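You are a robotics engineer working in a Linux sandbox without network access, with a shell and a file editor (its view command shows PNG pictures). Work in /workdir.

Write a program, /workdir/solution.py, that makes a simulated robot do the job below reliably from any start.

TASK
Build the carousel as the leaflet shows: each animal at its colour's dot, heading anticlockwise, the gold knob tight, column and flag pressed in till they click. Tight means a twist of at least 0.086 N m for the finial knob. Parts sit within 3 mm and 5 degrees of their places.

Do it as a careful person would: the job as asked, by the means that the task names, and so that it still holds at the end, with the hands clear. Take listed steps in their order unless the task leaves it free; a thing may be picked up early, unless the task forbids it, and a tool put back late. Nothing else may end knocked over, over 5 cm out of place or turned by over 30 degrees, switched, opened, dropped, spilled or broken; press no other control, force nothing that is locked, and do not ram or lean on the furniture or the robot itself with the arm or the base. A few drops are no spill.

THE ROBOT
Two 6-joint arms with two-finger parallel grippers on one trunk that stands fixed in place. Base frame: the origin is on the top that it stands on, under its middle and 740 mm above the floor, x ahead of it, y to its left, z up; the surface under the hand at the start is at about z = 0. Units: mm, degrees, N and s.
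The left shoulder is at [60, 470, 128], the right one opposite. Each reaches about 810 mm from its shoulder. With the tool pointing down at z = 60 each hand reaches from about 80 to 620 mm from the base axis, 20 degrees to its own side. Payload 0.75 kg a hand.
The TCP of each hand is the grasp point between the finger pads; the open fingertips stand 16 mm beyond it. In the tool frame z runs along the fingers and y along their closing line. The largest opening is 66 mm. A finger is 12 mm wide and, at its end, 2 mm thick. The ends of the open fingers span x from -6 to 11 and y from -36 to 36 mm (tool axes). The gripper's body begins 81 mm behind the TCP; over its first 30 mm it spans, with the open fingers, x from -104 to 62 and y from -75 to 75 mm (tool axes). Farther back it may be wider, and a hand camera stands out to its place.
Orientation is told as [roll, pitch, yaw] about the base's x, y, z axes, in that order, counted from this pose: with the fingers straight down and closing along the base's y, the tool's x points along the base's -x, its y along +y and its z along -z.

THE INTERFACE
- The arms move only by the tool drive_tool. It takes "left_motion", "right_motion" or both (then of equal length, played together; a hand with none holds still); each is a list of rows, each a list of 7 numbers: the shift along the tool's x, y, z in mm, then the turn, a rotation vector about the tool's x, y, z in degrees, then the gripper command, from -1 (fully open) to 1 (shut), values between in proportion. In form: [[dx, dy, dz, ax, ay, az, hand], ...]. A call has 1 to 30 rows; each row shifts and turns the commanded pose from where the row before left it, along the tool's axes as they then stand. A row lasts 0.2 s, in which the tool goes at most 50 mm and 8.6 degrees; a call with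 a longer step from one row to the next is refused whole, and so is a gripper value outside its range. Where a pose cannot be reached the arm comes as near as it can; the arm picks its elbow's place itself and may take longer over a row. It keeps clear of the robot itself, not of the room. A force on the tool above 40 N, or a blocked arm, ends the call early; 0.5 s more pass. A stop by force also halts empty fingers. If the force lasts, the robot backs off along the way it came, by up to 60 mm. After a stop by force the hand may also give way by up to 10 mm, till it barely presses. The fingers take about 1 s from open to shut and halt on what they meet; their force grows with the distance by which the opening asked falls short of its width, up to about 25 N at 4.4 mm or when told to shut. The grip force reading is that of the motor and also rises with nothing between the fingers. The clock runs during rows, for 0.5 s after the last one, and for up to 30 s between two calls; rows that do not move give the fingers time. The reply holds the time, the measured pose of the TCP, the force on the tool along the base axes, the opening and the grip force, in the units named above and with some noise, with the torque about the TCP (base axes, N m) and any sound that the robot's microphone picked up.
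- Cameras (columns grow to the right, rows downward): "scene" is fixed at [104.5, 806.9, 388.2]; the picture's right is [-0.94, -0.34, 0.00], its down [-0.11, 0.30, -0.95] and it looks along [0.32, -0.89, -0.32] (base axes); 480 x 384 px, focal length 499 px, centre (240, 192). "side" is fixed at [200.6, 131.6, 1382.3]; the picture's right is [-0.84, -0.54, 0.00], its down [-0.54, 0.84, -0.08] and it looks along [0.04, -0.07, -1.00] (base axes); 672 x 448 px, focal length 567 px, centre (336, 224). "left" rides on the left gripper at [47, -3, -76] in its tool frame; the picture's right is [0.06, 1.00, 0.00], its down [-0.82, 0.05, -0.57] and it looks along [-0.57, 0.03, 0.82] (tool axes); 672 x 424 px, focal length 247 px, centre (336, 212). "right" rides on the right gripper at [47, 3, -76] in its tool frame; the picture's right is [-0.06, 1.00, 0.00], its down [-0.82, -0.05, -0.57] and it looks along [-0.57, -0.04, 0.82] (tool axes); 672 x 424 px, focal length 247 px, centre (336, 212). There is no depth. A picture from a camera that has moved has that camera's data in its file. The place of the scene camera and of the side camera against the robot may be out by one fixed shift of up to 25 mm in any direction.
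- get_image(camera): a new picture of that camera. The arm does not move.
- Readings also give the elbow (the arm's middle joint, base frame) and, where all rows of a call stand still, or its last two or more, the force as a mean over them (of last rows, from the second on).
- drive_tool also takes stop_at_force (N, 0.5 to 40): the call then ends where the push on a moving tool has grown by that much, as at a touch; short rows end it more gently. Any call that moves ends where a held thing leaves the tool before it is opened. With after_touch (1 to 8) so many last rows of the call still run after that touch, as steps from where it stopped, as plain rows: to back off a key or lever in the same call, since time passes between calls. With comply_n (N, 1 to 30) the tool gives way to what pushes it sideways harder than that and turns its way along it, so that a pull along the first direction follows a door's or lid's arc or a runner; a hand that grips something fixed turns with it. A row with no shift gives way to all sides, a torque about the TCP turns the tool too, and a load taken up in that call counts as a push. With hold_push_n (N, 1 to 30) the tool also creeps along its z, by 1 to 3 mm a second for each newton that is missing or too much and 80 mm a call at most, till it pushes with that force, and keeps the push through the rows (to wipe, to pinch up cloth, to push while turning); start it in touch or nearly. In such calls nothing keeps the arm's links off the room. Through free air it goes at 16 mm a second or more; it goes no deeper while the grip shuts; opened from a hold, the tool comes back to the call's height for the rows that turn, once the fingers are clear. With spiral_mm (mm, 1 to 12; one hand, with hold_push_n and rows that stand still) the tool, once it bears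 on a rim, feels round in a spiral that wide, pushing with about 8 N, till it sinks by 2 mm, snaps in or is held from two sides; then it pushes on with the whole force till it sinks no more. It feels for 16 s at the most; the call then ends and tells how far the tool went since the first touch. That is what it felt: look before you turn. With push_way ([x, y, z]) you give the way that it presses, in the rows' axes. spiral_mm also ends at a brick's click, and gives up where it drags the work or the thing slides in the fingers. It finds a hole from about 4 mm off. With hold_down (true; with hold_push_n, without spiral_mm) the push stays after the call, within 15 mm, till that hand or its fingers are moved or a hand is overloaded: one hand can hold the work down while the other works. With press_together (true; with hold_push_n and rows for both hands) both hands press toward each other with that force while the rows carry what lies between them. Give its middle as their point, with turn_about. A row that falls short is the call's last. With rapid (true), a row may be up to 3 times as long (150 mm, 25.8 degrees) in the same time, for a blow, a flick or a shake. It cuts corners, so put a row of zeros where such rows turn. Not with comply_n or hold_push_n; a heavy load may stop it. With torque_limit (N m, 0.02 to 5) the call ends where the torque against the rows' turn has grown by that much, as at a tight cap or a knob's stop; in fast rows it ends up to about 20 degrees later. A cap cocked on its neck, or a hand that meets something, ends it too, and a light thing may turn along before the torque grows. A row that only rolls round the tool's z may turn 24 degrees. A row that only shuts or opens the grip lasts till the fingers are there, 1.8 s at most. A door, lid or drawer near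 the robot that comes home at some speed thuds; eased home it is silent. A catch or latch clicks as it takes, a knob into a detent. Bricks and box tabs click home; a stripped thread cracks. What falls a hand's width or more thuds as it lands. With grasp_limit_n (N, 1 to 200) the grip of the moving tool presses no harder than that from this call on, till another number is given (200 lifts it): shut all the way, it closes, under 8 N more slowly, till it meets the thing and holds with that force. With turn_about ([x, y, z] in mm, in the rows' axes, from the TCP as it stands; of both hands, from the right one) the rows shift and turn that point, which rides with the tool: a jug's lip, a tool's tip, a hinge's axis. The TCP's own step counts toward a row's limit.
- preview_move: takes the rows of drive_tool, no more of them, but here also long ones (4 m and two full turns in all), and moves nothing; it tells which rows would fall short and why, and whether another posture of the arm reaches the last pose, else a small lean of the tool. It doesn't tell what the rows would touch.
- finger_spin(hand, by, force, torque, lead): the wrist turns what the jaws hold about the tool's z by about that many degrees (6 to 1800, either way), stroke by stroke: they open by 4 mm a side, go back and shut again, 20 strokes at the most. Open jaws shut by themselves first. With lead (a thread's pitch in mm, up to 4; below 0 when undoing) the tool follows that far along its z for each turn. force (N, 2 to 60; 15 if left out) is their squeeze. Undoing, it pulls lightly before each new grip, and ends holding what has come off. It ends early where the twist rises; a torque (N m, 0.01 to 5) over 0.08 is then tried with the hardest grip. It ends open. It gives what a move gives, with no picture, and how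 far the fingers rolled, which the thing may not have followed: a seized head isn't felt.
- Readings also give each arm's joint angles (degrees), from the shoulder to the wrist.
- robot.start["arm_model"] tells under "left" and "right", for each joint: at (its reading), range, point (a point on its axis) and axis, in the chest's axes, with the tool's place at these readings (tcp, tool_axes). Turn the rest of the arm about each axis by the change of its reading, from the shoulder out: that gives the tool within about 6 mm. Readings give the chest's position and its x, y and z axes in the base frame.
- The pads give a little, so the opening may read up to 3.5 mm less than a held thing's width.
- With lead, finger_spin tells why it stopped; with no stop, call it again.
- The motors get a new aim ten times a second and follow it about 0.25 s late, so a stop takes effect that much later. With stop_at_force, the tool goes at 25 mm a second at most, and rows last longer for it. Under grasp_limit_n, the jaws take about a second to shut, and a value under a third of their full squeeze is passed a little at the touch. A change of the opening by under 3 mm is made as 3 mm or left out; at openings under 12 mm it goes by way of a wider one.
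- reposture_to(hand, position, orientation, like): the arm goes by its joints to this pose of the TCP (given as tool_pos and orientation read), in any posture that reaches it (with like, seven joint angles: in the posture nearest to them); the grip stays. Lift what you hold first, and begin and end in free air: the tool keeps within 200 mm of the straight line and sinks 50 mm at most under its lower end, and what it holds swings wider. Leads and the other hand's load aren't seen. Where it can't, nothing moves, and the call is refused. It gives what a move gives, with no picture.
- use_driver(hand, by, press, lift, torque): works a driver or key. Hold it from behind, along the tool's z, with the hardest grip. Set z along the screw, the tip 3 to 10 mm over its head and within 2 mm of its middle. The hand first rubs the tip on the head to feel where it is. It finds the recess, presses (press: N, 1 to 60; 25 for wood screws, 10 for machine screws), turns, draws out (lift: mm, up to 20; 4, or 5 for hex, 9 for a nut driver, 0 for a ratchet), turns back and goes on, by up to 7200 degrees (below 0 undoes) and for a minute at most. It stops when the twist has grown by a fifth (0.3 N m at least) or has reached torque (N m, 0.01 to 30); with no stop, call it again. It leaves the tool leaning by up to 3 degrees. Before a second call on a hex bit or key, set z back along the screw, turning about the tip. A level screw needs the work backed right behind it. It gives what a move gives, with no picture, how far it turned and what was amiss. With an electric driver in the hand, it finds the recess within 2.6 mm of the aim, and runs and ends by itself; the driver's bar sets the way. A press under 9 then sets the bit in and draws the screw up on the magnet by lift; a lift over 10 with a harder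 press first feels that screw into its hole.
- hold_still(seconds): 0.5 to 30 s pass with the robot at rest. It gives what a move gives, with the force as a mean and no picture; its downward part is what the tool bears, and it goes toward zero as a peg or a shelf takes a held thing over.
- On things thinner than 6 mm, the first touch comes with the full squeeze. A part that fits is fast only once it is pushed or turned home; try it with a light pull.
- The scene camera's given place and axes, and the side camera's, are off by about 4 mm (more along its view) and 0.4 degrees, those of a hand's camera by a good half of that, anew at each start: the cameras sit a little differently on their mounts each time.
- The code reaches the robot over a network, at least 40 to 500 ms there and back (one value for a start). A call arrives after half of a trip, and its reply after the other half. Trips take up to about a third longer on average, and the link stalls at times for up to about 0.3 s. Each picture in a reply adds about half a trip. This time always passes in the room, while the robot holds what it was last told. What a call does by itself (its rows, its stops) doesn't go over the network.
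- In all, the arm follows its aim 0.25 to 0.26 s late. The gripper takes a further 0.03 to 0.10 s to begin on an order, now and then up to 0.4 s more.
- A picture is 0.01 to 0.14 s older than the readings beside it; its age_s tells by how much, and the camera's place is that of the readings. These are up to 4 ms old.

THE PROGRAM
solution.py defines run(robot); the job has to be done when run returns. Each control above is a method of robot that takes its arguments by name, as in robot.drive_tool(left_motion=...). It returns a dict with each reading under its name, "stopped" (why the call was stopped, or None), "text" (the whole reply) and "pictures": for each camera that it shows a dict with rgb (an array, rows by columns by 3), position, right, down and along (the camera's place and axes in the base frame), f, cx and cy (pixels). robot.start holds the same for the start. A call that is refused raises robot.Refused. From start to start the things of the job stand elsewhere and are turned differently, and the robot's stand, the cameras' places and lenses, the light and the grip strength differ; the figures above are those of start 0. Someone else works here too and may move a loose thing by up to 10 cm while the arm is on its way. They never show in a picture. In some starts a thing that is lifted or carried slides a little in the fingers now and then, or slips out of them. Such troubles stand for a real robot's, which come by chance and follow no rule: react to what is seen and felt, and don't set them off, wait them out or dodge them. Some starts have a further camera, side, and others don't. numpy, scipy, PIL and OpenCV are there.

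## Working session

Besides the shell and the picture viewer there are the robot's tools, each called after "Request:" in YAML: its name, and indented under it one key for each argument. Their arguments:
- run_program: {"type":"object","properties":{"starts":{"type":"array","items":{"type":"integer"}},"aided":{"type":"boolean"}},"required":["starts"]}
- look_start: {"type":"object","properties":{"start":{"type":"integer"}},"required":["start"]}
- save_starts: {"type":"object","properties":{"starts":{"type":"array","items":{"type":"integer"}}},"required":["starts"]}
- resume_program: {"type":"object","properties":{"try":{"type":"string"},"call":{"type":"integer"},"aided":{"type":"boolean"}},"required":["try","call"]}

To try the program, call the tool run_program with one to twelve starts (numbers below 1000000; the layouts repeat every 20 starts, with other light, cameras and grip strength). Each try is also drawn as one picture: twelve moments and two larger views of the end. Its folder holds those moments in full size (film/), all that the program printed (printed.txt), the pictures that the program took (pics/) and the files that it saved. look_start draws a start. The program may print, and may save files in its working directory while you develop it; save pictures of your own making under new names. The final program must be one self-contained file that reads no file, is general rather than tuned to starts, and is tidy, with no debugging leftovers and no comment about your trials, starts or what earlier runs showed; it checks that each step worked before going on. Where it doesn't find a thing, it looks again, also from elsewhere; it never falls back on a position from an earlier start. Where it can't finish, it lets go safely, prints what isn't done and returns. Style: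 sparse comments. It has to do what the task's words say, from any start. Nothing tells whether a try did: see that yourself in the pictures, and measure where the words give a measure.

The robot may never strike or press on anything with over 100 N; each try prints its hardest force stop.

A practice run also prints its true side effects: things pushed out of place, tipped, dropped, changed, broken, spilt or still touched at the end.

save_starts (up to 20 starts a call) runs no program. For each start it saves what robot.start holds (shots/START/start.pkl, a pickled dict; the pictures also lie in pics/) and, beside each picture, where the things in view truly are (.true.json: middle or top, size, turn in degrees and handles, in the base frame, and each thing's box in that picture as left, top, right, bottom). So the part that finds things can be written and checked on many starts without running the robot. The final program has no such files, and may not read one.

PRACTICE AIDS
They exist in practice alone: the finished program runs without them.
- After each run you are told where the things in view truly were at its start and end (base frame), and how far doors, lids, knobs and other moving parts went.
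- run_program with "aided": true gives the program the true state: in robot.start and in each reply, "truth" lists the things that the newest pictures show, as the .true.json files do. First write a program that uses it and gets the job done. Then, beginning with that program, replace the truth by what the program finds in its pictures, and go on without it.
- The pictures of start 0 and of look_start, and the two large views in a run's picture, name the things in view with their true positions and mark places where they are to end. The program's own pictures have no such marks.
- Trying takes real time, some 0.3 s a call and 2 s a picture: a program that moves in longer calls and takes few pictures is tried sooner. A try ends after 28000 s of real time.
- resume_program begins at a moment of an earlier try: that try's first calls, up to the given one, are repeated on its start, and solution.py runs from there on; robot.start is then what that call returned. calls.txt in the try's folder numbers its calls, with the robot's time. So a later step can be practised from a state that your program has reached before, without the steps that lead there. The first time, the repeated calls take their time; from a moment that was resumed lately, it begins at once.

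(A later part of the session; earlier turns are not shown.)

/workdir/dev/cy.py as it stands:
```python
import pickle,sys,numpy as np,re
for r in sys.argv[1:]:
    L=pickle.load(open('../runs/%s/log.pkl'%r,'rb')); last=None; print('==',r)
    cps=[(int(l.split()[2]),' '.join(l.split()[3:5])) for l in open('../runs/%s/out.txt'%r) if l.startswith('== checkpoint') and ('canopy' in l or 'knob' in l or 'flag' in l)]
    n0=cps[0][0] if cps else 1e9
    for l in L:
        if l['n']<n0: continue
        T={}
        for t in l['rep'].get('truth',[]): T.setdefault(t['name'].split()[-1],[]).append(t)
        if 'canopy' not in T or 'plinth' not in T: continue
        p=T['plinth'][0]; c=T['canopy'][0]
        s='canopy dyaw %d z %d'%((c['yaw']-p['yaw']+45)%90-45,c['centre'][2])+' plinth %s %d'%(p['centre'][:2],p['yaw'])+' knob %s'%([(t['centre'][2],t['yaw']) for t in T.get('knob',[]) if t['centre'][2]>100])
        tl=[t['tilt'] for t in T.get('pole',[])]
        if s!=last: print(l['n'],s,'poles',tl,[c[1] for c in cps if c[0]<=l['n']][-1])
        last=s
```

```bash
cd /workdir; cd dev; cat brief.sh; for s in 120 121 124 127 135 136 138 139 106 112 117 111; do echo "== $s: BLOCKED $(grep -c BLOCKED ../runs/019_start$s/out.txt) wriggle $(grep -c wriggle ../runs/019_start$s/out.txt) tight_route $(grep -c 'TIGHT ROUTE' ../runs/019_start$s/out.txt)"; grep -E "TROUBLE|END|heard: (?!snap)|CRASH" ../runs/019_start$s/out.txt | sort | uniq -c; done; python3 cy.py $(cd ../runs; ls -d 019_*)
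```

```text
sed -n '/checkpoint.*survey/,$p' /workdir/runs/$1/out.txt | grep -v "see #.* True\|^   \. \|^   p \|misfit\|checkpoint\|opening\|miss \|vantage\|votes" | sed "s/the force on the tool changed.*//; s/stopped in row//; s/the commanded pose is now the measured one/CMD=/" | cut -c1-${2:-170}
== 120: BLOCKED 7 wriggle 30 tight_route 0
      1 END t=1762 []
      1 TROUBLE the tapir does not go home
      1 TROUBLE the tapir is not held as it seemed
== 121: BLOCKED 0 wriggle 4 tight_route 0
      1 END t=1337 []
      1 TROUBLE the tapir is not where it was
== 124: BLOCKED 1 wriggle 9 tight_route 0
      1 END t=1636 []
      2 TROUBLE the canopy is still turned
      1 TROUBLE the carousel is not where it was
      1 TROUBLE the column is not between the fingers
== 127: BLOCKED 9 wriggle 38 tight_route 0
      1 END t=2350 []
      1 TROUBLE the carousel is not where it was
      1 TROUBLE the column is not between the fingers
      3 TROUBLE the hand has no room to put the tapir in
      1 TROUBLE the tapir does not go home
== 135: BLOCKED 0 wriggle 1 tight_route 0
      1 END t=1413 []
== 136: BLOCKED 4 wriggle 27 tight_route 0
      1 END t=1729 []
      1 TROUBLE the canopy is not where it was
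      1 TROUBLE the tapir does not go home
== 138: BLOCKED 8 wriggle 24 tight_route 0
      1 END t=491 ['column', 'tiger', 'turtle', 'tapir', 'elephant', 'pole', 'pole', 'pole', 'pole', 'canopy', 'knob', 'flag']
      1 TROUBLE the column does not go in
     10 TROUBLE the column does not show in the hand
== 139: BLOCKED 1 wriggle 9 tight_route 0
      1 END t=1620 []
      1 TROUBLE the canopy slipped out
      1 TROUBLE the tapir does not go home
      1 TROUBLE the turtle is not where it was
== 106: BLOCKED 3 wriggle 17 tight_route 0
      1 END t=1573 []
      1 TROUBLE the elephant does not go home
      1 TROUBLE the turtle is not where it was
== 112: BLOCKED 3 wriggle 18 tight_route 0
      1 END t=1910 []
      2 TROUBLE the carousel is not where it was
      1 TROUBLE the elephant does not go home
== 117: BLOCKED 1 wriggle 4 tight_route 0
      1 END t=1576 []
== 111: BLOCKED 2 wriggle 13 tight_route 0
      1 END t=1569 []
      4 TROUBLE no way to the tapir
== 019_start106
657 canopy dyaw 0 z 197 plinth [299.0, 49.0] 71 knob [] poles [0, 0, 0, 0] hover canopy
692 canopy dyaw 0 z 145 plinth [299.0, 49.0] 71 knob [] poles [0, 0, 0, 0] in canopy
713 canopy dyaw 0 z 145 plinth [299.0, 49.0] 71 knob [(201.0, -47.0)] poles [0, 0, 0, 0] done canopy
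716 canopy dyaw 0 z 145 plinth [299.0, 49.0] 71 knob [(191.0, -47.0)] poles [0, 0, 0, 0] done canopy
717 canopy dyaw 0 z 145 plinth [299.0, 49.0] 71 knob [(192.0, -47.0)] poles [0, 0, 0, 0] done canopy
719 canopy dyaw 0 z 145 plinth [299.0, 49.0] 71 knob [(191.0, -47.0)] poles [0, 0, 0, 0] done canopy
734 canopy dyaw 0 z 145 plinth [299.0, 48.0] 71 knob [(183.0, -45.0)] poles [0, 0, 0, 0] in knob
767 canopy dyaw 0 z 145 plinth [299.0, 48.0] 71 knob [(182.0, 46.0)] poles [0, 0, 0, 0] in knob
793 canopy dyaw 1 z 145 plinth [298.0, 47.0] 71 knob [(180.0, 136.0)] poles [0, 0, 0, 0] in knob
820 canopy dyaw 0 z 145 plinth [299.0, 47.0] 71 knob [(179.0, -131.0)] poles [0, 0, 0, 0] in knob
850 canopy dyaw 0 z 145 plinth [299.0, 47.0] 71 knob [(177.0, -41.0)] poles [0, 0, 0, 0] in knob
871 canopy dyaw 0 z 145 plinth [299.0, 47.0] 70 knob [(177.0, -53.0)] poles [0, 0, 0, 0] done knob
921 canopy dyaw -1 z 145 plinth [298.0, 45.0] 71 knob [(177.0, -52.0)] poles [0, 0, 0, 0] in flag
== 019_start111
609 canopy dyaw 0 z 197 plinth [201.0, 93.0] -100 knob [] poles [0, 0, 0, 0] hover canopy
641 canopy dyaw 0 z 145 plinth [201.0, 92.0] -100 knob [] poles [0, 0, 0, 0] in canopy
664 canopy dyaw 0 z 145 plinth [201.0, 92.0] -100 knob [(197.0, -171.0)] poles [0, 0, 0, 0] done canopy
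667 canopy dyaw 0 z 145 plinth [201.0, 92.0] -100 knob [(187.0, -170.0)] poles [0, 0, 0, 0] done canopy
670 canopy dyaw 0 z 145 plinth [201.0, 92.0] -100 knob [(188.0, -170.0)] poles [0, 0, 0, 0] done canopy
686 canopy dyaw 0 z 145 plinth [201.0, 90.0] -100 knob [(185.0, -170.0)] poles [0, 0, 0, 0] in knob
691 canopy dyaw 0 z 145 plinth [201.0, 90.0] -100 knob [(183.0, -173.0)] poles [0, 0, 0, 0] in knob
719 canopy dyaw 0 z 145 plinth [201.0, 91.0] -100 knob [(182.0, -92.0)] poles [0, 0, 0, 0] in knob
747 canopy dyaw 0 z 145 plinth [200.0, 92.0] -100 knob [(180.0, -3.0)] poles [0, 0, 0, 0] in knob
771 canopy dyaw 0 z 145 plinth [200.0, 93.0] -100 knob [(179.0, 87.0)] poles [0, 0, 0, 0] in knob
798 canopy dyaw 0 z 145 plinth [199.0, 94.0] -100 knob [(177.0, 177.0)] poles [0, 0, 0, 0] in knob
824 canopy dyaw -1 z 145 plinth [199.0, 94.0] -100 knob [(177.0, 169.0)] poles [0, 0, 0, 0] done knob
880 canopy dyaw -1 z 145 plinth [199.0, 92.0] -100 knob [(177.0, 169.0)] poles [0, 0, 0, 0] in flag
== 019_start112
698 canopy dyaw 0 z 198 plinth [324.0, 2.0] 180 knob [] poles [0, 0, 0, 0] hover canopy
736 canopy dyaw 0 z 145 plinth [323.0, 2.0] 180 knob [] poles [0, 0, 0, 0] in canopy
741 canopy dyaw -26 z 247 plinth [323.0, 2.0] 180 knob [] poles [0, 0, 0, 0] in canopy
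744 canopy dyaw -1 z 215 plinth [323.0, 2.0] 180 knob [] poles [0, 0, 0, 0] in canopy
747 canopy dyaw -1 z 197 plinth [323.0, 2.0] 180 knob [] poles [0, 0, 0, 0] in canopy
750 canopy dyaw -1 z 200 plinth [323.0, 2.0] 180 knob [] poles [0, 0, 0, 0] in canopy
787 canopy dyaw 0 z 146 plinth [323.0, 2.0] 180 knob [] poles [0, 0, 0, 0] in canopy
792 canopy dyaw 0 z 145 plinth [323.0, 2.0] 180 knob [] poles [0, 0, 0, 0] in canopy
808 canopy dyaw 0 z 145 plinth [323.0, 2.0] 180 knob [(199.0, -158.0)] poles [0, 0, 0, 0] done canopy
812 canopy dyaw 0 z 145 plinth [323.0, 2.0] 180 knob [(187.0, -158.0)] poles [0, 0, 0, 0] done canopy
815 canopy dyaw 0 z 145 plinth [323.0, 2.0] 180 knob [(192.0, -159.0)] poles [0, 0, 0, 0] done canopy
833 canopy dyaw -1 z 145 plinth [323.0, 2.0] 180 knob [(184.0, -157.0)] poles [0, 0, 0, 0] in knob
834 canopy dyaw -1 z 145 plinth [323.0, 2.0] 180 knob [(185.0, -157.0)] poles [0, 0, 0, 0] in knob
838 canopy dyaw -1 z 145 plinth [323.0, 2.0] 180 knob [(183.0, -155.0)] poles [0, 0, 0, 0] in knob
867 canopy dyaw 0 z 145 plinth [324.0, 4.0] 179 knob [(182.0, -57.0)] poles [0, 0, 0, 0] in knob
890 canopy dyaw 0 z 145 plinth [325.0, 4.0] 179 knob [(180.0, 33.0)] poles [0, 0, 0, 0] in knob
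904 canopy dyaw 0 z 145 plinth [324.0, 6.0] 179 knob [(180.0, 40.0)] poles [0, 0, 0, 0] in knob
930 canopy dyaw 0 z 145 plinth [324.0, 6.0] 179 knob [(179.0, 124.0)] poles [0, 0, 0, 0] in knob
959 canopy dyaw 0 z 145 plinth [325.0, 5.0] 179 knob [(177.0, -146.0)] poles [0, 0, 0, 0] in knob
1002 canopy dyaw -2 z 145 plinth [327.0, 17.0] -178 knob [(177.0, -164.0)] poles [0, 0, 0, 0] in knob
1014 canopy dyaw -2 z 145 plinth [327.0, 16.0] -178 knob [(177.0, -164.0)] poles [0, 0, 0, 0] in knob
1024 canopy dyaw -2 z 145 plinth [327.0, 17.0] -178 knob [(177.0, -164.0)] poles [0, 0, 0, 0] in knob
1041 canopy dyaw -2 z 145 plinth [326.0, 17.0] -178 knob [(177.0, -164.0)] poles [0, 0, 0, 0] in knob
1077 canopy dyaw -2 z 145 plinth [312.0, 14.0] -178 knob [(177.0, -164.0)] poles [0, 0, 0, 0] in knob
1108 canopy dyaw -1 z 145 plinth [321.0, 5.0] -177 knob [(177.0, -163.0)] poles [0, 0, 0, 0] in knob
1125 canopy dyaw -2 z 145 plinth [322.0, 4.0] -176 knob [(177.0, -162.0)] poles [0, 0, 0, 0] in knob
1158 canopy dyaw -2 z 145 plinth [320.0, 5.0] -178 knob [(177.0, -166.0)] poles [1, 1, 1, 1] done knob
== 019_start117
656 canopy dyaw 0 z 193 plinth [353.0, -13.0] 29 knob [] poles [0, 0, 0, 0] hover canopy
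689 canopy dyaw 1 z 145 plinth [353.0, -13.0] 29 knob [] poles [0, 0, 0, 0] in canopy
712 canopy dyaw 1 z 145 plinth [353.0, -13.0] 29 knob [(202.0, 177.0)] poles [0, 0, 0, 0] done canopy
715 canopy dyaw 1 z 145 plinth [353.0, -13.0] 29 knob [(188.0, 177.0)] poles [0, 0, 0, 0] done canopy
718 canopy dyaw 1 z 145 plinth [353.0, -13.0] 29 knob [(187.0, 177.0)] poles [0, 0, 0, 0] done canopy
726 canopy dyaw 0 z 145 plinth [353.0, -14.0] 29 knob [(183.0, 176.0)] poles [0, 0, 0, 1] in knob
727 canopy dyaw 1 z 145 plinth [353.0, -14.0] 28 knob [(183.0, 176.0)] poles [0, 0, 0, 1] in knob
760 canopy dyaw 1 z 145 plinth [353.0, -14.0] 28 knob [(182.0, -100.0)] poles [0, 0, 0, 0] in knob
777 canopy dyaw 1 z 145 plinth [353.0, -14.0] 28 knob [(182.0, -99.0)] poles [0, 0, 0, 0] in knob
801 canopy dyaw 1 z 145 plinth [353.0, -14.0] 28 knob [(180.0, -10.0)] poles [0, 0, 0, 0] in knob
823 canopy dyaw 1 z 145 plinth [351.0, -17.0] 28 knob [(179.0, 80.0)] poles [0, 0, 0, 0] in knob
848 canopy dyaw 1 z 145 plinth [350.0, -18.0] 28 knob [(177.0, 170.0)] poles [0, 0, 0, 0] in knob
869 canopy dyaw 0 z 145 plinth [350.0, -19.0] 27 knob [(177.0, 161.0)] poles [0, 0, 0, 0] done knob
== 019_start120
863 canopy dyaw 1 z 200 plinth [310.0, 24.0] 162 knob [] poles [1, 0, 0, 0] hover canopy
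907 canopy dyaw 1 z 145 plinth [309.0, 22.0] 162 knob [] poles [0, 0, 0, 0] in canopy
928 canopy dyaw 1 z 145 plinth [309.0, 22.0] 162 knob [(200.0, 174.0)] poles [0, 0, 0, 0] done canopy
932 canopy dyaw 1 z 145 plinth [309.0, 22.0] 162 knob [(188.0, 174.0)] poles [0, 0, 0, 0] done canopy
935 canopy dyaw 1 z 145 plinth [309.0, 22.0] 162 knob [(191.0, 174.0)] poles [0, 0, 0, 0] done canopy
952 canopy dyaw 0 z 145 plinth [308.0, 20.0] 162 knob [(183.0, 173.0)] poles [0, 0, 0, 0] in knob
984 canopy dyaw 0 z 145 plinth [309.0, 20.0] 162 knob [(182.0, -88.0)] poles [0, 0, 0, 0] in knob
1007 canopy dyaw 0 z 145 plinth [309.0, 20.0] 162 knob [(180.0, 6.0)] poles [0, 0, 0, 0] in knob
1031 canopy dyaw 0 z 145 plinth [309.0, 20.0] 162 knob [(179.0, 94.0)] poles [0, 0, 0, 0] in knob
1054 canopy dyaw 0 z 145 plinth [309.0, 21.0] 162 knob [(177.0, -175.0)] poles [0, 0, 0, 0] in knob
1078 canopy dyaw -1 z 145 plinth [309.0, 21.0] 162 knob [(177.0, 156.0)] poles [0, 0, 0, 0] in knob
1107 canopy dyaw -3 z 145 plinth [312.0, 23.0] 135 knob [(177.0, 122.0)] poles [1, 1, 1, 1] done knob
1135 canopy dyaw -2 z 145 plinth [313.0, 23.0] 135 knob [(177.0, 122.0)] poles [1, 1, 1, 1] done canopy
1162 canopy dyaw -2 z 145 plinth [313.0, 23.0] 134 knob [(177.0, 122.0)] poles [1, 1, 1, 1] done knob
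1213 canopy dyaw -2 z 145 plinth [311.0, 21.0] 135 knob [(177.0, 122.0)] poles [1, 1, 1, 1] in flag
== 019_start121
565 canopy dyaw 0 z 196 plinth [321.0, 45.0] -23 knob [] poles [0, 0, 0, 1] hover canopy
599 canopy dyaw 1 z 145 plinth [321.0, 44.0] -23 knob [] poles [0, 0, 0, 0] in canopy
620 canopy dyaw 1 z 145 plinth [321.0, 44.0] -23 knob [(200.0, -51.0)] poles [0, 0, 0, 0] done canopy
623 canopy dyaw 1 z 145 plinth [321.0, 44.0] -23 knob [(190.0, -51.0)] poles [0, 0, 0, 0] done canopy
626 canopy dyaw 1 z 145 plinth [321.0, 44.0] -23 knob [(191.0, -51.0)] poles [0, 0, 0, 0] done canopy
652 canopy dyaw 0 z 145 plinth [320.0, 42.0] -23 knob [(183.0, -47.0)] poles [0, 0, 0, 0] in knob
684 canopy dyaw 0 z 145 plinth [320.0, 42.0] -23 knob [(182.0, 51.0)] poles [0, 0, 0, 0] in knob
707 canopy dyaw 0 z 145 plinth [320.0, 42.0] -23 knob [(180.0, 144.0)] poles [0, 0, 0, 0] in knob
732 canopy dyaw 0 z 145 plinth [320.0, 42.0] -23 knob [(179.0, -125.0)] poles [0, 0, 0, 0] in knob
757 canopy dyaw 0 z 145 plinth [320.0, 42.0] -23 knob [(177.0, -35.0)] poles [0, 0, 0, 0] in knob
796 canopy dyaw -1 z 145 plinth [320.0, 42.0] -23 knob [(177.0, -72.0)] poles [0, 0, 0, 0] in knob
817 canopy dyaw -2 z 145 plinth [320.0, 42.0] -23 knob [(177.0, -73.0)] poles [1, 1, 1, 0] done knob
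871 canopy dyaw -2 z 145 plinth [320.0, 42.0] -23 knob [(177.0, -72.0)] poles [1, 1, 1, 0] in flag
== 019_start124
589 canopy dyaw -1 z 197 plinth [290.0, 64.0] 106 knob [] poles [0, 0, 0, 0] hover canopy
626 canopy dyaw -1 z 145 plinth [289.0, 60.0] 106 knob [] poles [0, 0, 0, 0] in canopy
645 canopy dyaw -1 z 145 plinth [289.0, 60.0] 106 knob [(201.0, 80.0)] poles [0, 0, 0, 0] done canopy
648 canopy dyaw -1 z 145 plinth [289.0, 60.0] 106 knob [(191.0, 81.0)] poles [0, 0, 0, 0] done canopy
651 canopy dyaw -1 z 145 plinth [289.0, 60.0] 106 knob [(191.0, 80.0)] poles [0, 0, 0, 0] done canopy
652 canopy dyaw -1 z 145 plinth [289.0, 60.0] 106 knob [(192.0, 80.0)] poles [0, 0, 0, 0] hover knob
673 canopy dyaw -1 z 145 plinth [288.0, 57.0] 106 knob [(183.0, 82.0)] poles [0, 0, 0, 0] in knob
678 canopy dyaw -1 z 145 plinth [288.0, 57.0] 106 knob [(183.0, 81.0)] poles [0, 0, 0, 0] in knob
705 canopy dyaw -2 z 145 plinth [288.0, 58.0] 107 knob [(182.0, -175.0)] poles [0, 0, 0, 0] in knob
727 canopy dyaw -2 z 145 plinth [288.0, 58.0] 107 knob [(180.0, -82.0)] poles [0, 0, 0, 0] in knob
753 canopy dyaw -1 z 145 plinth [287.0, 59.0] 106 knob [(179.0, 8.0)] poles [0, 0, 0, 0] in knob
781 canopy dyaw -1 z 145 plinth [285.0, 61.0] 105 knob [(177.0, 98.0)] poles [0, 0, 0, 0] in knob
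829 canopy dyaw -2 z 145 plinth [290.0, 30.0] 104 knob [(177.0, 60.0)] poles [0, 1, 1, 1] in knob
852 canopy dyaw -2 z 145 plinth [291.0, 31.0] 103 knob [(177.0, 59.0)] poles [1, 1, 2, 1] in knob
873 canopy dyaw -4 z 145 plinth [291.0, 31.0] 103 knob [(177.0, 58.0)] poles [2, 2, 3, 3] done knob
918 canopy dyaw -3 z 145 plinth [291.0, 31.0] 103 knob [(177.0, 58.0)] poles [2, 2, 2, 2] done knob
959 canopy dyaw -4 z 145 plinth [291.0, 31.0] 103 knob [(177.0, 57.0)] poles [2, 2, 3, 3] done knob
1010 canopy dyaw -4 z 145 plinth [291.0, 31.0] 103 knob [(177.0, 58.0)] poles [2, 2, 3, 2] in flag
== 019_start127
985 canopy dyaw 0 z 201 plinth [328.0, 69.0] -174 knob [] poles [0, 0, 0, 0] hover canopy
1024 canopy dyaw 1 z 145 plinth [328.0, 69.0] -174 knob [] poles [0, 0, 0, 0] in canopy
1049 canopy dyaw 1 z 145 plinth [328.0, 69.0] -174 knob [(215.0, -154.0)] poles [0, 0, 0, 0] done canopy
1053 canopy dyaw 1 z 145 plinth [328.0, 69.0] -174 knob [(207.0, -154.0)] poles [0, 0, 0, 0] done canopy
1056 canopy dyaw 1 z 145 plinth [328.0, 69.0] -174 knob [(195.0, -154.0)] poles [0, 0, 0, 0] done canopy
1070 canopy dyaw 1 z 145 plinth [328.0, 69.0] -174 knob [(183.0, -155.0)] poles [0, 0, 0, 0] in knob
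1075 canopy dyaw 1 z 145 plinth [328.0, 69.0] -174 knob [(183.0, -156.0)] poles [0, 0, 0, 0] in knob
1106 canopy dyaw 0 z 145 plinth [327.0, 69.0] -174 knob [(182.0, -75.0)] poles [0, 0, 0, 0] in knob
1132 canopy dyaw 0 z 145 plinth [327.0, 70.0] -174 knob [(180.0, 6.0)] poles [0, 0, 0, 0] in knob
1167 canopy dyaw 1 z 145 plinth [327.0, 71.0] -174 knob [(178.0, 93.0)] poles [0, 0, 0, 0] in knob
1203 canopy dyaw 0 z 145 plinth [327.0, 71.0] -174 knob [(177.0, -156.0)] poles [0, 0, 0, 0] done knob
1302 canopy dyaw 0 z 145 plinth [327.0, 70.0] -174 knob [(177.0, -156.0)] poles [0, 0, 0, 0] in flag
== 019_start135
536 canopy dyaw 0 z 197 plinth [271.0, 34.0] 20 knob [] poles [0, 0, 0, 1] hover canopy
569 canopy dyaw 0 z 145 plinth [271.0, 34.0] 20 knob [] poles [0, 0, 0, 0] in canopy
590 canopy dyaw 0 z 145 plinth [271.0, 34.0] 20 knob [(202.0, -167.0)] poles [0, 0, 0, 0] done canopy
593 canopy dyaw 0 z 145 plinth [271.0, 34.0] 20 knob [(188.0, -167.0)] poles [0, 0, 0, 0] done canopy
596 canopy dyaw 0 z 145 plinth [271.0, 34.0] 20 knob [(190.0, -167.0)] poles [0, 0, 0, 0] done canopy
609 canopy dyaw 0 z 145 plinth [271.0, 34.0] 20 knob [(183.0, -169.0)] poles [0, 0, 0, 0] in knob
644 canopy dyaw 0 z 145 plinth [271.0, 34.0] 20 knob [(182.0, -89.0)] poles [0, 0, 0, 0] in knob
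671 canopy dyaw 0 z 145 plinth [271.0, 34.0] 20 knob [(180.0, 1.0)] poles [0, 0, 0, 0] in knob
702 canopy dyaw 0 z 145 plinth [271.0, 34.0] 20 knob [(179.0, 90.0)] poles [0, 0, 0, 0] in knob
735 canopy dyaw -1 z 145 plinth [271.0, 34.0] 20 knob [(177.0, -174.0)] poles [0, 0, 0, 0] in knob
768 canopy dyaw -2 z 145 plinth [274.0, 26.0] 15 knob [(177.0, 177.0)] poles [1, 1, 1, 1] done knob
819 canopy dyaw -2 z 145 plinth [275.0, 26.0] 15 knob [(177.0, 176.0)] poles [1, 2, 1, 1] done knob
864 canopy dyaw -2 z 145 plinth [274.0, 26.0] 15 knob [(177.0, 176.0)] poles [1, 2, 1, 1] in flag
== 019_start136
707 canopy dyaw -1 z 204 plinth [334.0, -7.0] -167 knob [] poles [0, 0, 0, 0] hover canopy
745 canopy dyaw 0 z 145 plinth [334.0, -6.0] -167 knob [] poles [0, 0, 0, 0] in canopy
766 canopy dyaw 0 z 145 plinth [334.0, -6.0] -167 knob [(204.0, -178.0)] poles [0, 0, 0, 0] done canopy
769 canopy dyaw 0 z 145 plinth [334.0, -6.0] -167 knob [(188.0, -178.0)] poles [0, 0, 0, 0] done canopy
772 canopy dyaw 0 z 145 plinth [334.0, -6.0] -167 knob [(191.0, -178.0)] poles [0, 0, 0, 0] done canopy
795 canopy dyaw 0 z 145 plinth [334.0, -8.0] -168 knob [(183.0, -180.0)] poles [0, 0, 0, 0] in knob
829 canopy dyaw 1 z 145 plinth [334.0, -8.0] -168 knob [(182.0, -99.0)] poles [0, 0, 0, 0] in knob
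854 canopy dyaw 1 z 145 plinth [333.0, -9.0] -168 knob [(180.0, -8.0)] poles [0, 0, 0, 0] in knob
881 canopy dyaw 0 z 145 plinth [333.0, -9.0] -168 knob [(179.0, 81.0)] poles [0, 0, 0, 0] in knob
922 canopy dyaw 0 z 145 plinth [333.0, -9.0] -168 knob [(177.0, 171.0)] poles [0, 0, 0, 0] in knob
944 canopy dyaw -1 z 145 plinth [333.0, -9.0] -168 knob [(177.0, 159.0)] poles [0, 0, 0, 0] in knob
967 canopy dyaw -2 z 145 plinth [333.0, -9.0] -168 knob [(177.0, 159.0)] poles [1, 0, 0, 1] done knob
1027 canopy dyaw -1 z 145 plinth [333.0, -9.0] -168 knob [(177.0, 159.0)] poles [1, 0, 0, 1] in flag
== 019_start138
== 019_start139
648 canopy dyaw 0 z 198 plinth [276.0, 30.0] -79 knob [] poles [0, 0, 0, 0] hover canopy
685 canopy dyaw 0 z 145 plinth [276.0, 30.0] -79 knob [] poles [0, 0, 0, 0] in canopy
705 canopy dyaw 0 z 145 plinth [276.0, 30.0] -79 knob [(199.0, -155.0)] poles [0, 0, 0, 0] done canopy
708 canopy dyaw 0 z 145 plinth [276.0, 30.0] -79 knob [(189.0, -155.0)] poles [0, 0, 0, 0] done canopy
711 canopy dyaw 0 z 145 plinth [276.0, 30.0] -79 knob [(191.0, -155.0)] poles [0, 0, 0, 0] done canopy
729 canopy dyaw 0 z 145 plinth [276.0, 29.0] -79 knob [(184.0, -155.0)] poles [0, 0, 0, 0] in knob
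734 canopy dyaw 0 z 145 plinth [276.0, 29.0] -79 knob [(183.0, -155.0)] poles [0, 0, 0, 0] in knob
761 canopy dyaw 0 z 145 plinth [275.0, 30.0] -79 knob [(182.0, -61.0)] poles [0, 0, 0, 0] in knob
789 canopy dyaw 0 z 145 plinth [275.0, 30.0] -79 knob [(180.0, 45.0)] poles [0, 0, 0, 0] in knob
818 canopy dyaw 0 z 145 plinth [274.0, 33.0] -79 knob [(179.0, 134.0)] poles [0, 0, 0, 0] in knob
847 canopy dyaw 0 z 145 plinth [274.0, 33.0] -79 knob [(177.0, -136.0)] poles [0, 0, 0, 0] in knob
873 canopy dyaw -1 z 145 plinth [274.0, 33.0] -79 knob [(177.0, -176.0)] poles [0, 0, 0, 0] done knob
936 canopy dyaw -1 z 145 plinth [274.0, 32.0] -79 knob [(177.0, -176.0)] poles [0, 0, 0, 0] in flaggrep: warning: ? at start of expression
grep: warning: ? at start of expression
grep: warning: ? at start of expression
grep: warning: ? at start of expression
grep: warning: ? at start of expression
grep: warning: ? at start of expression
grep: warning: ? at start of expression
grep: warning: ? at start of expression
grep: warning: ? at start of expression
grep: warning: ? at start of expression
grep: warning: ? at start of expression
grep: warning: ? at start of expression
```

```bash
cd /workdir; grep -vE "^   \. |^   p " runs/019_start138/out.txt | sed -n '/checkpoint.*survey/,$p' | cut -c1-200 | head -120
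```

```text
== checkpoint 35 survey t=93 real 213
plan column right fetch True [327.7   24.76  22.18] lean 15 t=93
     see #38 r column True 130 0.77 [-0.48 -0.16  0.43] [0.02 0.03 5.4 ] chi 2 
     see #40 r column True 149 0.79 [-0.25 -0.07  0.22] [ 0.03  0.03 -2.04] chi 2 
   miss [-0.49  0.11  0.22]
   opening 10.5
     see #45 r column True 108 0.8 [0.36 0.2  1.2 ] [ 0.37 -0.35  0.  ] chi 1 
plan column right held True [327.61  24.56  22.17] lean 14 t=107
     see #47 r column True 100 0.72 [ 0.03  0.08 -0.12] [-0.01 -0.04 -0.03] chi 2 
     see #49 l column True 76 0.78 [ 1.23 -0.11  0.5 ] [ 0.06 -0.06 -0.1 ] chi 11 
   peg -25 3.0 0.89 0.55
     see #51 l column True 90 0.59 [-0.31  0.15 -0.03] [-0.04  0.01  0.04] chi 1 
   peg 25 10.5 0.80 0.48
     see #53 l column False 89 0.44 [0. 0. 0.] [0. 0. 0.] chi -1 
     see #55 l column True 92 0.83 [-0.25  0.08 -0.13] [-0.02 -0.03 -0.02] chi 5 
   peg -40 1.5 0.88 0.45
   squared
plan column right held True [327.26  25.33  22.14] lean 14 t=126
     see #58 r plinth True 220 0.92 [0.01 0.   0.  ] [ 0.    0.01 -0.  ] chi 2 
     see #58 r column True 104 0.81 [ 0.05 -0.52 -0.26] [-0.28 -0.01  0.  ] chi 0 
   vantage 70 [  43.   45.  157.   20. -129.] 0.54
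     see #62 l plinth True 370 0.76 [-0.22  0.25 -0.03] [-0.    0.06  0.02] chi 9 
     see #63 r plinth True 214 0.96 [-0.02 -0.01  0.  ] [-0.  0. -0.] chi 1 
     see #62 l column True 112 0.54 [0.21 0.13 0.02] [ 0.01 -0.06 -0.03] chi 2 
     see #63 r column True 104 0.82 [-0.03 -0.   -0.01] [0.01 0.02 0.  ] chi 0 
   misfit [-0.84  1.27 30.87] [-0.52 -0.06  0.08]
     see #65 l plinth True 358 0.76 [-0.01  0.01  0.  ] [ 0.    0.02 -0.  ] chi 1 
     see #66 r plinth True 212 0.92 [ 0.04  0.05 -0.01] [0.   0.   0.01] chi 1 
     see #65 l column True 122 0.57 [ 0.22 -0.07 -0.09] [-0.03  0.03 -0.1 ] chi 10 
     see #66 r column True 103 0.8 [-0.02  0.   -0.  ] [ 0.    0.01 -0.  ] chi 0 
   misfit [-0.92  0.01 17.06] [-0.72  0.45 -0.08]
== checkpoint 66 hover column t=157 real 316
   TRUE column [323.0, 31.0, 117.0] yaw -104.0 tilt 1
   TRUE plinth [323.0, 30.0, 20.0] yaw -17.0 tilt 0
   wriggle 1.0
   wriggle 1.4
   wriggle 1.8
   BLOCKED
     see #86 l plinth True 379 0.8 [-0.14  0.23 -0.  ] [0.   0.01 0.04] chi 1 
     see #87 r plinth True 214 0.93 [-0.02 -0.05  0.  ] [ 0.    0.   -0.03] chi 1 
     see #86 l column True 102 0.7 [ 3.51  2.89 -1.33] [ 1.33 -1.61 -0.02] chi 3 
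     see #87 r column True 102 0.76 [-1.61  0.13  2.  ] [ 0.22  0.61 -0.  ] chi 48 gain 0.21
   misfit [ 2.4   4.68 37.07] [ 2.13 -0.89 -0.01]
     see #89 l plinth True 374 0.78 [-0.03  0.01  0.  ] [0.   0.01 0.  ] chi 1 
     see #90 r plinth True 218 0.89 [ 0.01 -0.    0.  ] [ 0.  0. -0.] chi 1 
     see #89 l column True 114 0.6 [ 0.46  0.02 -0.33] [-0.05 -0.09 -0.24] chi 14 
     see #90 r column True 101 0.75 [-0.08  0.    0.03] [ 0.02  0.04 -0.02] chi 1 
   misfit [ 0.79  0.52 27.49] [ 0.07 -0.27 -0.1 ]
== checkpoint 90 hover column t=185 real 362
   TRUE column [324.0, 30.0, 128.0] yaw -97.0 tilt 0
   TRUE plinth [323.0, 30.0, 20.0] yaw -17.0 tilt 0
   wriggle 1.0
   wriggle 1.4
   wriggle 1.8
   BLOCKED
     see #106 l plinth True 375 0.76 [ 0.08 -0.15  0.  ] [0.   0.   0.05] chi 0 
     see #107 r plinth True 221 0.94 [ 0.01  0.09 -0.  ] [ 0.    0.   -0.01] chi 1 
     see #106 l column True 103 0.69 [5.54 4.67 0.44] [ 2.43 -2.76  0.58] chi 4 
     see #107 r column True 96 0.84 [-0.42  0.04  0.08] [ 0.04  0.19 -0.08] chi 1 
   misfit [ 5.46  5.32 32.02] [ 2.44 -2.73  0.48]
     see #109 l plinth True 373 0.77 [-0.02 -0.    0.  ] [0.   0.   0.01] chi 0 
     see #110 r plinth True 224 0.92 [-0.05 -0.09  0.  ] [-0.    0.   -0.01] chi 1 
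     see #109 l column True 112 0.56 [0.09 0.05 0.  ] [ 0.02 -0.01  0.05] chi 1 
     see #110 r column True 96 0.75 [-0.07 -0.    0.02] [ 0.01  0.02 -0.03] chi 1 
   misfit [ 0.39  1.19 27.07] [ 0.06 -0.11  0.1 ]
== checkpoint 110 hover column t=209 real 400
   TRUE column [323.0, 31.0, 128.0] yaw -90.0 tilt 0
   TRUE plinth [323.0, 30.0, 20.0] yaw -17.0 tilt 0
   wriggle 1.0
   wriggle 1.4
   wriggle 1.8
   BLOCKED
     see #126 l plinth True 381 0.77 [-0.05  0.05 -0.  ] [-0.    0.01  0.01] chi 1 
     see #127 r plinth True 228 0.92 [ 0.04  0.08 -0.  ] [ 0.  0. -0.] chi 0 
     see #126 l column True 99 0.64 [1.42 0.32 0.26] [ 0.27 -0.76  0.15] chi 1 
     see #127 r column True 97 0.76 [-0.1   0.02  0.05] [-0.03  0.09 -0.05] chi 0 
   misfit [ 3.36  2.05 34.95] [ 0.6  -1.15  0.06]
     see #129 l plinth True 363 0.79 [-0.    0.01  0.  ] [0.   0.   0.01] chi 0 
     see #130 r plinth True 221 0.9 [-0.01 -0.03  0.  ] [-0.  0. -0.] chi 0 
     see #129 l column False 114 0.45 [0. 0. 0.] [0. 0. 0.] chi -1 
     see #130 r column True 96 0.75 [-0.08 -0.04  0.01] [-0.03  0.03 -0.03] chi 1 
   misfit [-0.53  0.41 22.86] [-0.02  0.23 -0.16]
== checkpoint 130 hover column t=233 real 439
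   TRUE column [323.0, 31.0, 123.0] yaw -99.0 tilt 0
   TRUE plinth [323.0, 30.0, 20.0] yaw -17.0 tilt 0
   wriggle 1.0
   wriggle 1.4
   wriggle 1.8
   BLOCKED
     see #146 l plinth True 370 0.79 [-0.03  0.03 -0.  ] [-0.  0.  0.] chi 0 
     see #147 r plinth True 215 0.93 [ 0.05 -0.06  0.  ] [-0.    0.   -0.04] chi 1 
     see #146 l column True 107 0.58 [ 0.62  0.69 -0.38] [ 0.28 -0.25 -0.01] chi 0 
     see #147 r column True 94 0.7 [-0.31 -0.06  0.23] [-0.03  0.1  -0.11] chi 3 
   misfit [-0.88 -0.01 29.89] [-0.24  0.16 -0.32]
     see #149 l plinth True 375 0.78 [-0.02  0.01 -0.  ] [-0.    0.    0.01] chi 1 
     see #150 r plinth True 218 0.89 [ 0.02  0.01 -0.  ] [ 0.    0.   -0.01] chi 2 
     see #149 l column True 111 0.57 [0.11 0.   0.04] [ 0.03 -0.03  0.01] chi 1 
     see #150 r column True 96 0.72 [-0.04 -0.01  0.02] [-0.    0.01 -0.01] chi 0 
   misfit [ 0.53  1.04 27.26] [0.13 0.15 0.26]
== checkpoint 150 hover column t=257 real 481
   TRUE column [324.0, 31.0, 128.0] yaw -89.0 tilt 0
   TRUE plinth [324.0, 30.0, 20.0] yaw -17.0 tilt 0
   wriggle 1.0
   wriggle 1.4
   wriggle 1.8
   BLOCKED
     see #178 l plinth True 373 0.77 [-0.16 -0.14  0.  ] [0.   0.   0.04] chi 0 
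     see #179 r plinth True 224 0.9 [ 0.1   0.21 -0.  ] [-0.    0.   -0.01] chi 2 
     see #178 l column True 97 0.56 [ 5.12  3.53 -0.13] [ 2.01 -2.66  0.7 ] chi 4 
     see #179 r column True 89 0.76 [ 0.46 -0.17  0.29] [-0.2  -0.19 -0.48] chi 6 
   misfit [ 4.21  2.77 31.23] [ 1.78 -2.8   0.2 ]
     see #181 l plinth True 372 0.78 [-0.01 -0.01  0.  ] [0. 0. 0.] chi 0 
     see #182 r plinth True 220 0.89 [-0.01 -0.09  0.  ] [-0.    0.    0.01] chi 2 
     see #181 l column False 110 0.45 [0. 0. 0.] [0. 0. 0.] chi -1 
     see #182 r column True 90 0.7 [-0.05 -0.04  0.05] [-0.04  0.01 -0.11] chi 2 
   misfit [-1.05 -0.03 26.67] [ 0.17  0.1  -0.29]
== checkpoint 182 hover column t=291 real 534
   TRUE column [323.0, 30.0, 127.0] yaw -95.0 tilt 0
   TRUE plinth [324.0, 30.0, 20.0] yaw -17.0 tilt 0
   wriggle 1.0
```

```bash
cd /workdir; grep -vE "^   \. |^   p |see #.*plinth True" runs/019_start138/out.txt | sed -n '/checkpoint 182/,$p' | cut -c1-200 | head -90; for s in 120 121 124 127 135 136 139 106 112 117 111; do echo "== $s"; sed -n '/checkpoint.*survey/,/done column/p' runs/019_start$s/out.txt | grep -E "peg|TRUE|BLOCKED|wriggle|TROUBLE|heard" | tr '\n' ';' | sed 's/  */ /g' | cut -c1-900; echo; done
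```

```text
== checkpoint 182 hover column t=291 real 534
   TRUE column [323.0, 30.0, 127.0] yaw -95.0 tilt 0
   TRUE plinth [324.0, 30.0, 20.0] yaw -17.0 tilt 0
   wriggle 1.0
   wriggle 1.4
   wriggle 1.8
   BLOCKED
     see #196 l column True 109 0.54 [ 0.17 -0.59 -0.38] [-0.26 -0.06  0.09] chi 0 
     see #197 r column True 89 0.73 [-1.06  0.11  0.22] [-0.03  0.6  -0.06] chi 8 
   misfit [-1.47  1.13 30.85] [-0.31  0.53  0.1 ]
     see #199 l column True 114 0.51 [-0.02  0.01 -0.05] [-0.03  0.03  0.1 ] chi 1 
     see #200 r column True 90 0.72 [-0.07 -0.01  0.05] [-0.01  0.03  0.  ] chi 1 
   misfit [-1.07  1.17 27.22] [0.24 0.17 0.17]
== checkpoint 200 hover column t=313 real 569
   TRUE column [322.0, 32.0, 128.0] yaw -94.0 tilt 0
   TRUE plinth [324.0, 30.0, 20.0] yaw -17.0 tilt 0
   wriggle 1.0
   wriggle 1.4
   wriggle 1.8
   BLOCKED
     see #231 l column True 102 0.59 [1.69 1.65 0.03] [ 0.9  -0.93  0.02] chi 1 
     see #232 r column True 89 0.73 [-0.68  0.05  0.09] [-0.03  0.48  0.16] chi 3 
   misfit [ 0.2   2.95 33.06] [ 0.95 -0.39  0.03]
     see #234 l column False 110 0.43 [0. 0. 0.] [0. 0. 0.] chi -1 
     see #235 r column True 90 0.71 [-0.06 -0.04  0.04] [-0.02  0.02 -0.  ] chi 1 
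   misfit [ 0.45  0.53 26.68] [-0.03 -0.07 -0.  ]
== checkpoint 235 hover column t=349 real 630
   TRUE column [323.0, 30.0, 128.0] yaw -95.0 tilt 0
   TRUE plinth [324.0, 30.0, 20.0] yaw -17.0 tilt 0
   wriggle 1.0
   wriggle 1.4
   wriggle 1.8
   BLOCKED
TROUBLE the column does not go in
plan column right held False [145.  45.   0.] lean 5 t=370
     see #253 r column True 88 0.85 [0.75 1.41 0.37] [ 0.82 -0.44 -0.15] chi 0 
     see #261 r column True 140 0.54 [0.7  0.02 0.02] [0.12 0.28 0.02] chi 1 
plan column left fetch True [327.43  26.53  22.06] lean 15 t=405
     see #265 l column True 159 0.68 [-0.23  0.46 -0.2 ] [-0.11 -0.01  0.09] chi 4 
     see #267 l column True 204 0.7 [-0.07 -0.09 -0.06] [ 0.  0. -0.] chi 1 
   miss [-0.65 -0.39 -0.03]
   opening 10.5
     see #274 l column True 102 0.45 [-0.88 -1.04  0.3 ] [-0.42  0.3   0.03] chi 1 
plan column left held True [327.27  26.97  22.22] lean 14 t=424
     see #276 l column True 102 0.68 [-0.06  0.09 -0.04] [ 0.07 -0.03 -0.  ] chi 1 
     see #278 r column True 84 0.71 [-0.24  0.03  0.12] [-0.    0.09 -0.07] chi 1 
   peg -25 13.5 0.93 0.54
     see #280 r column True 90 0.96 [-0.05  0.02  0.06] [ 0.07  0.07 -0.11] chi 4 
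   peg 25 13.5 0.94 0.49
     see #282 r column True 94 0.87 [ 0.12 -0.06  0.02] [ 0.02  0.01 -0.01] chi 4 
   peg 0 13.0 0.93 0.54
   squared
plan column left held True [327.14  26.91  22.15] lean 15 t=441
     see #285 l column False 99 0.35 [0. 0. 0.] [0. 0. 0.] chi -1 
     see #285 l column False 94 0.32 [0. 0. 0.] [0. 0. 0.] chi -1 
     see #285 l column False 102 0.3 [0. 0. 0.] [0. 0. 0.] chi -1 
     see #285 l column False 95 0.32 [0. 0. 0.] [0. 0. 0.] chi -1 
TROUBLE the column does not show in the hand
plan column left held True [327.01  26.51  22.13] lean 15 t=449
     see #287 l column False 95 0.33 [0. 0. 0.] [0. 0. 0.] chi -1 
     see #287 l column False 93 0.33 [0. 0. 0.] [0. 0. 0.] chi -1 
     see #287 l column False 94 0.34 [0. 0. 0.] [0. 0. 0.] chi -1 
     see #287 l column False 95 0.32 [0. 0. 0.] [0. 0. 0.] chi -1 
TROUBLE the column does not show in the hand
plan column left held True [327.05  26.48  22.13] lean 15 t=451
     see #289 l column False 93 0.34 [0. 0. 0.] [0. 0. 0.] chi -1 
     see #289 l column False 93 0.38 [0. 0. 0.] [0. 0. 0.] chi -1 
     see #289 l column False 99 0.38 [0. 0. 0.] [0. 0. 0.] chi -1 
     see #289 l column False 100 0.42 [0. 0. 0.] [0. 0. 0.] chi -1 
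TROUBLE the column does not show in the hand
plan column left held True [327.08  26.42  22.14] lean 15 t=454
     see #291 l column False 94 0.36 [0. 0. 0.] [0. 0. 0.] chi -1 
     see #291 l column False 94 0.36 [0. 0. 0.] [0. 0. 0.] chi -1 
     see #291 l column False 108 0.18 [0. 0. 0.] [0. 0. 0.] chi -1 
     see #291 l column False 94 0.36 [0. 0. 0.] [0. 0. 0.] chi -1 
TROUBLE the column does not show in the hand
plan column left held True [327.1   26.42  22.13] lean 15 t=456
     see #293 l column False 93 0.38 [0. 0. 0.] [0. 0. 0.] chi -1 
     see #293 l column False 100 0.35 [0. 0. 0.] [0. 0. 0.] chi -1 
     see #293 l column False 93 0.35 [0. 0. 0.] [0. 0. 0.] chi -1 
     see #293 l column False 116 0.27 [0. 0. 0.] [0. 0. 0.] chi -1 
TROUBLE the column does not show in the hand
plan column left held True [327.11  26.4   22.13] lean 15 t=459
     see #295 l column False 100 0.31 [0. 0. 0.] [0. 0. 0.] chi -1 
     see #295 l column False 95 0.35 [0. 0. 0.] [0. 0. 0.] chi -1 
     see #295 l column False 99 0.27 [0. 0. 0.] [0. 0. 0.] chi -1 
     see #295 l column False 99 0.33 [0. 0. 0.] [0. 0. 0.] chi -1 
TROUBLE the column does not show in the hand
plan column left held True [327.11  26.39  22.13] lean 15 t=461
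     see #297 l column False 93 0.29 [0. 0. 0.] [0. 0. 0.] chi -1 
== 120
 peg -25 -2.5 0.86 0.54; peg 25 0.5 0.74 0.52; peg -40 -3.5 0.88 0.48; TRUE column [297.0, 33.0, 124.0] yaw -103.0 tilt 0; TRUE plinth [298.0, 32.0, 20.0] yaw 169.0 tilt 0; #98 ['heard: snap'];

== 121
 peg -25 -0.5 0.76 0.44; peg 25 -2.0 0.64 0.31; peg 0 3.5 0.76 0.31; TRUE column [320.0, 47.0, 123.0] yaw -114.0 tilt 0; TRUE plinth [322.0, 47.0, 20.0] yaw -22.0 tilt 0; #92 ['heard: snap'];

== 124
TROUBLE the column is not between the fingers; peg -25 -5.0 0.91 0.49; peg 25 -4.0 0.81 0.48; peg 0 -6.5 0.91 0.59; TRUE column [288.0, 68.0, 126.0] yaw -75.0 tilt 0; TRUE plinth [290.0, 69.0, 20.0] yaw 105.0 tilt 0; #107 ['heard: snap'];

== 127
TROUBLE the column is not between the fingers; peg -25 1.5 0.93 0.45; peg 25 11.5 0.78 0.51; peg 0 -0.5 0.88 0.63; TRUE column [316.0, 77.0, 127.0] yaw -77.0 tilt 0; TRUE plinth [315.0, 77.0, 20.0] yaw -168.0 tilt 0; #112 ['heard: snap'];

== 135
 peg -25 -12.0 0.90 0.53; peg 25 -13.0 0.84 0.50; peg -40 -12.5 0.84 0.50; TRUE column [270.0, 35.0, 122.0] yaw -70.0 tilt 1; TRUE plinth [271.0, 34.0, 20.0] yaw 20.0 tilt 0; #101 ['heard: snap'];

== 136
 peg -25 11.5 0.81 0.54; peg 25 7.0 0.76 0.56; peg 0 12.0 0.89 0.50; TRUE column [323.0, 4.0, 124.0] yaw -74.0 tilt 1; TRUE plinth [322.0, 4.0, 20.0] yaw -164.0 tilt 0; #92 ['heard: snap'];

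== 139
 peg -25 -0.5 0.90 0.53; peg 25 -0.5 0.76 0.53; peg -40 -1.5 0.88 0.47; TRUE column [275.0, 33.0, 120.0] yaw -80.0 tilt 1; TRUE plinth [275.0, 33.0, 20.0] yaw -79.0 tilt 0; #89 ['heard: snap'];

== 106
 peg -25 6.0 0.83 0.55; peg 25 12.0 0.64 0.37; peg -40 1.5 0.84 0.48; TRUE column [294.0, 52.0, 123.0] yaw -105.0 tilt 1; TRUE plinth [294.0, 52.0, 20.0] yaw 73.0 tilt 0; #89 ['heard: snap'];

== 112
 peg -25 19.5 0.88 0.53; peg 25 25.0 0.75 0.45; peg 0 18.5 0.83 0.51; TRUE column [318.0, 14.0, 122.0] yaw -93.0 tilt 1; TRUE plinth [318.0, 13.0, 20.0] yaw 178.0 tilt 0; #93 ['heard: snap'];

== 117
 peg -25 -12.0 0.92 0.54; peg 25 -14.0 0.82 0.50; peg 0 -12.5 0.92 0.42; TRUE column [350.0, -11.0, 120.0] yaw -59.0 tilt 1; TRUE plinth [352.0, -12.0, 20.0] yaw 29.0 tilt 0; #95 ['heard: snap'];

== 111
 peg -25 -14.0 0.89 0.43; peg 25 -13.5 0.78 0.50; peg 0 -15.0 0.84 0.60; TRUE column [200.0, 92.0, 129.0] yaw -99.0 tilt 0; TRUE plinth [200.0, 91.0, 20.0] yaw -99.0 tilt 0; #93 ['heard: snap'];
```

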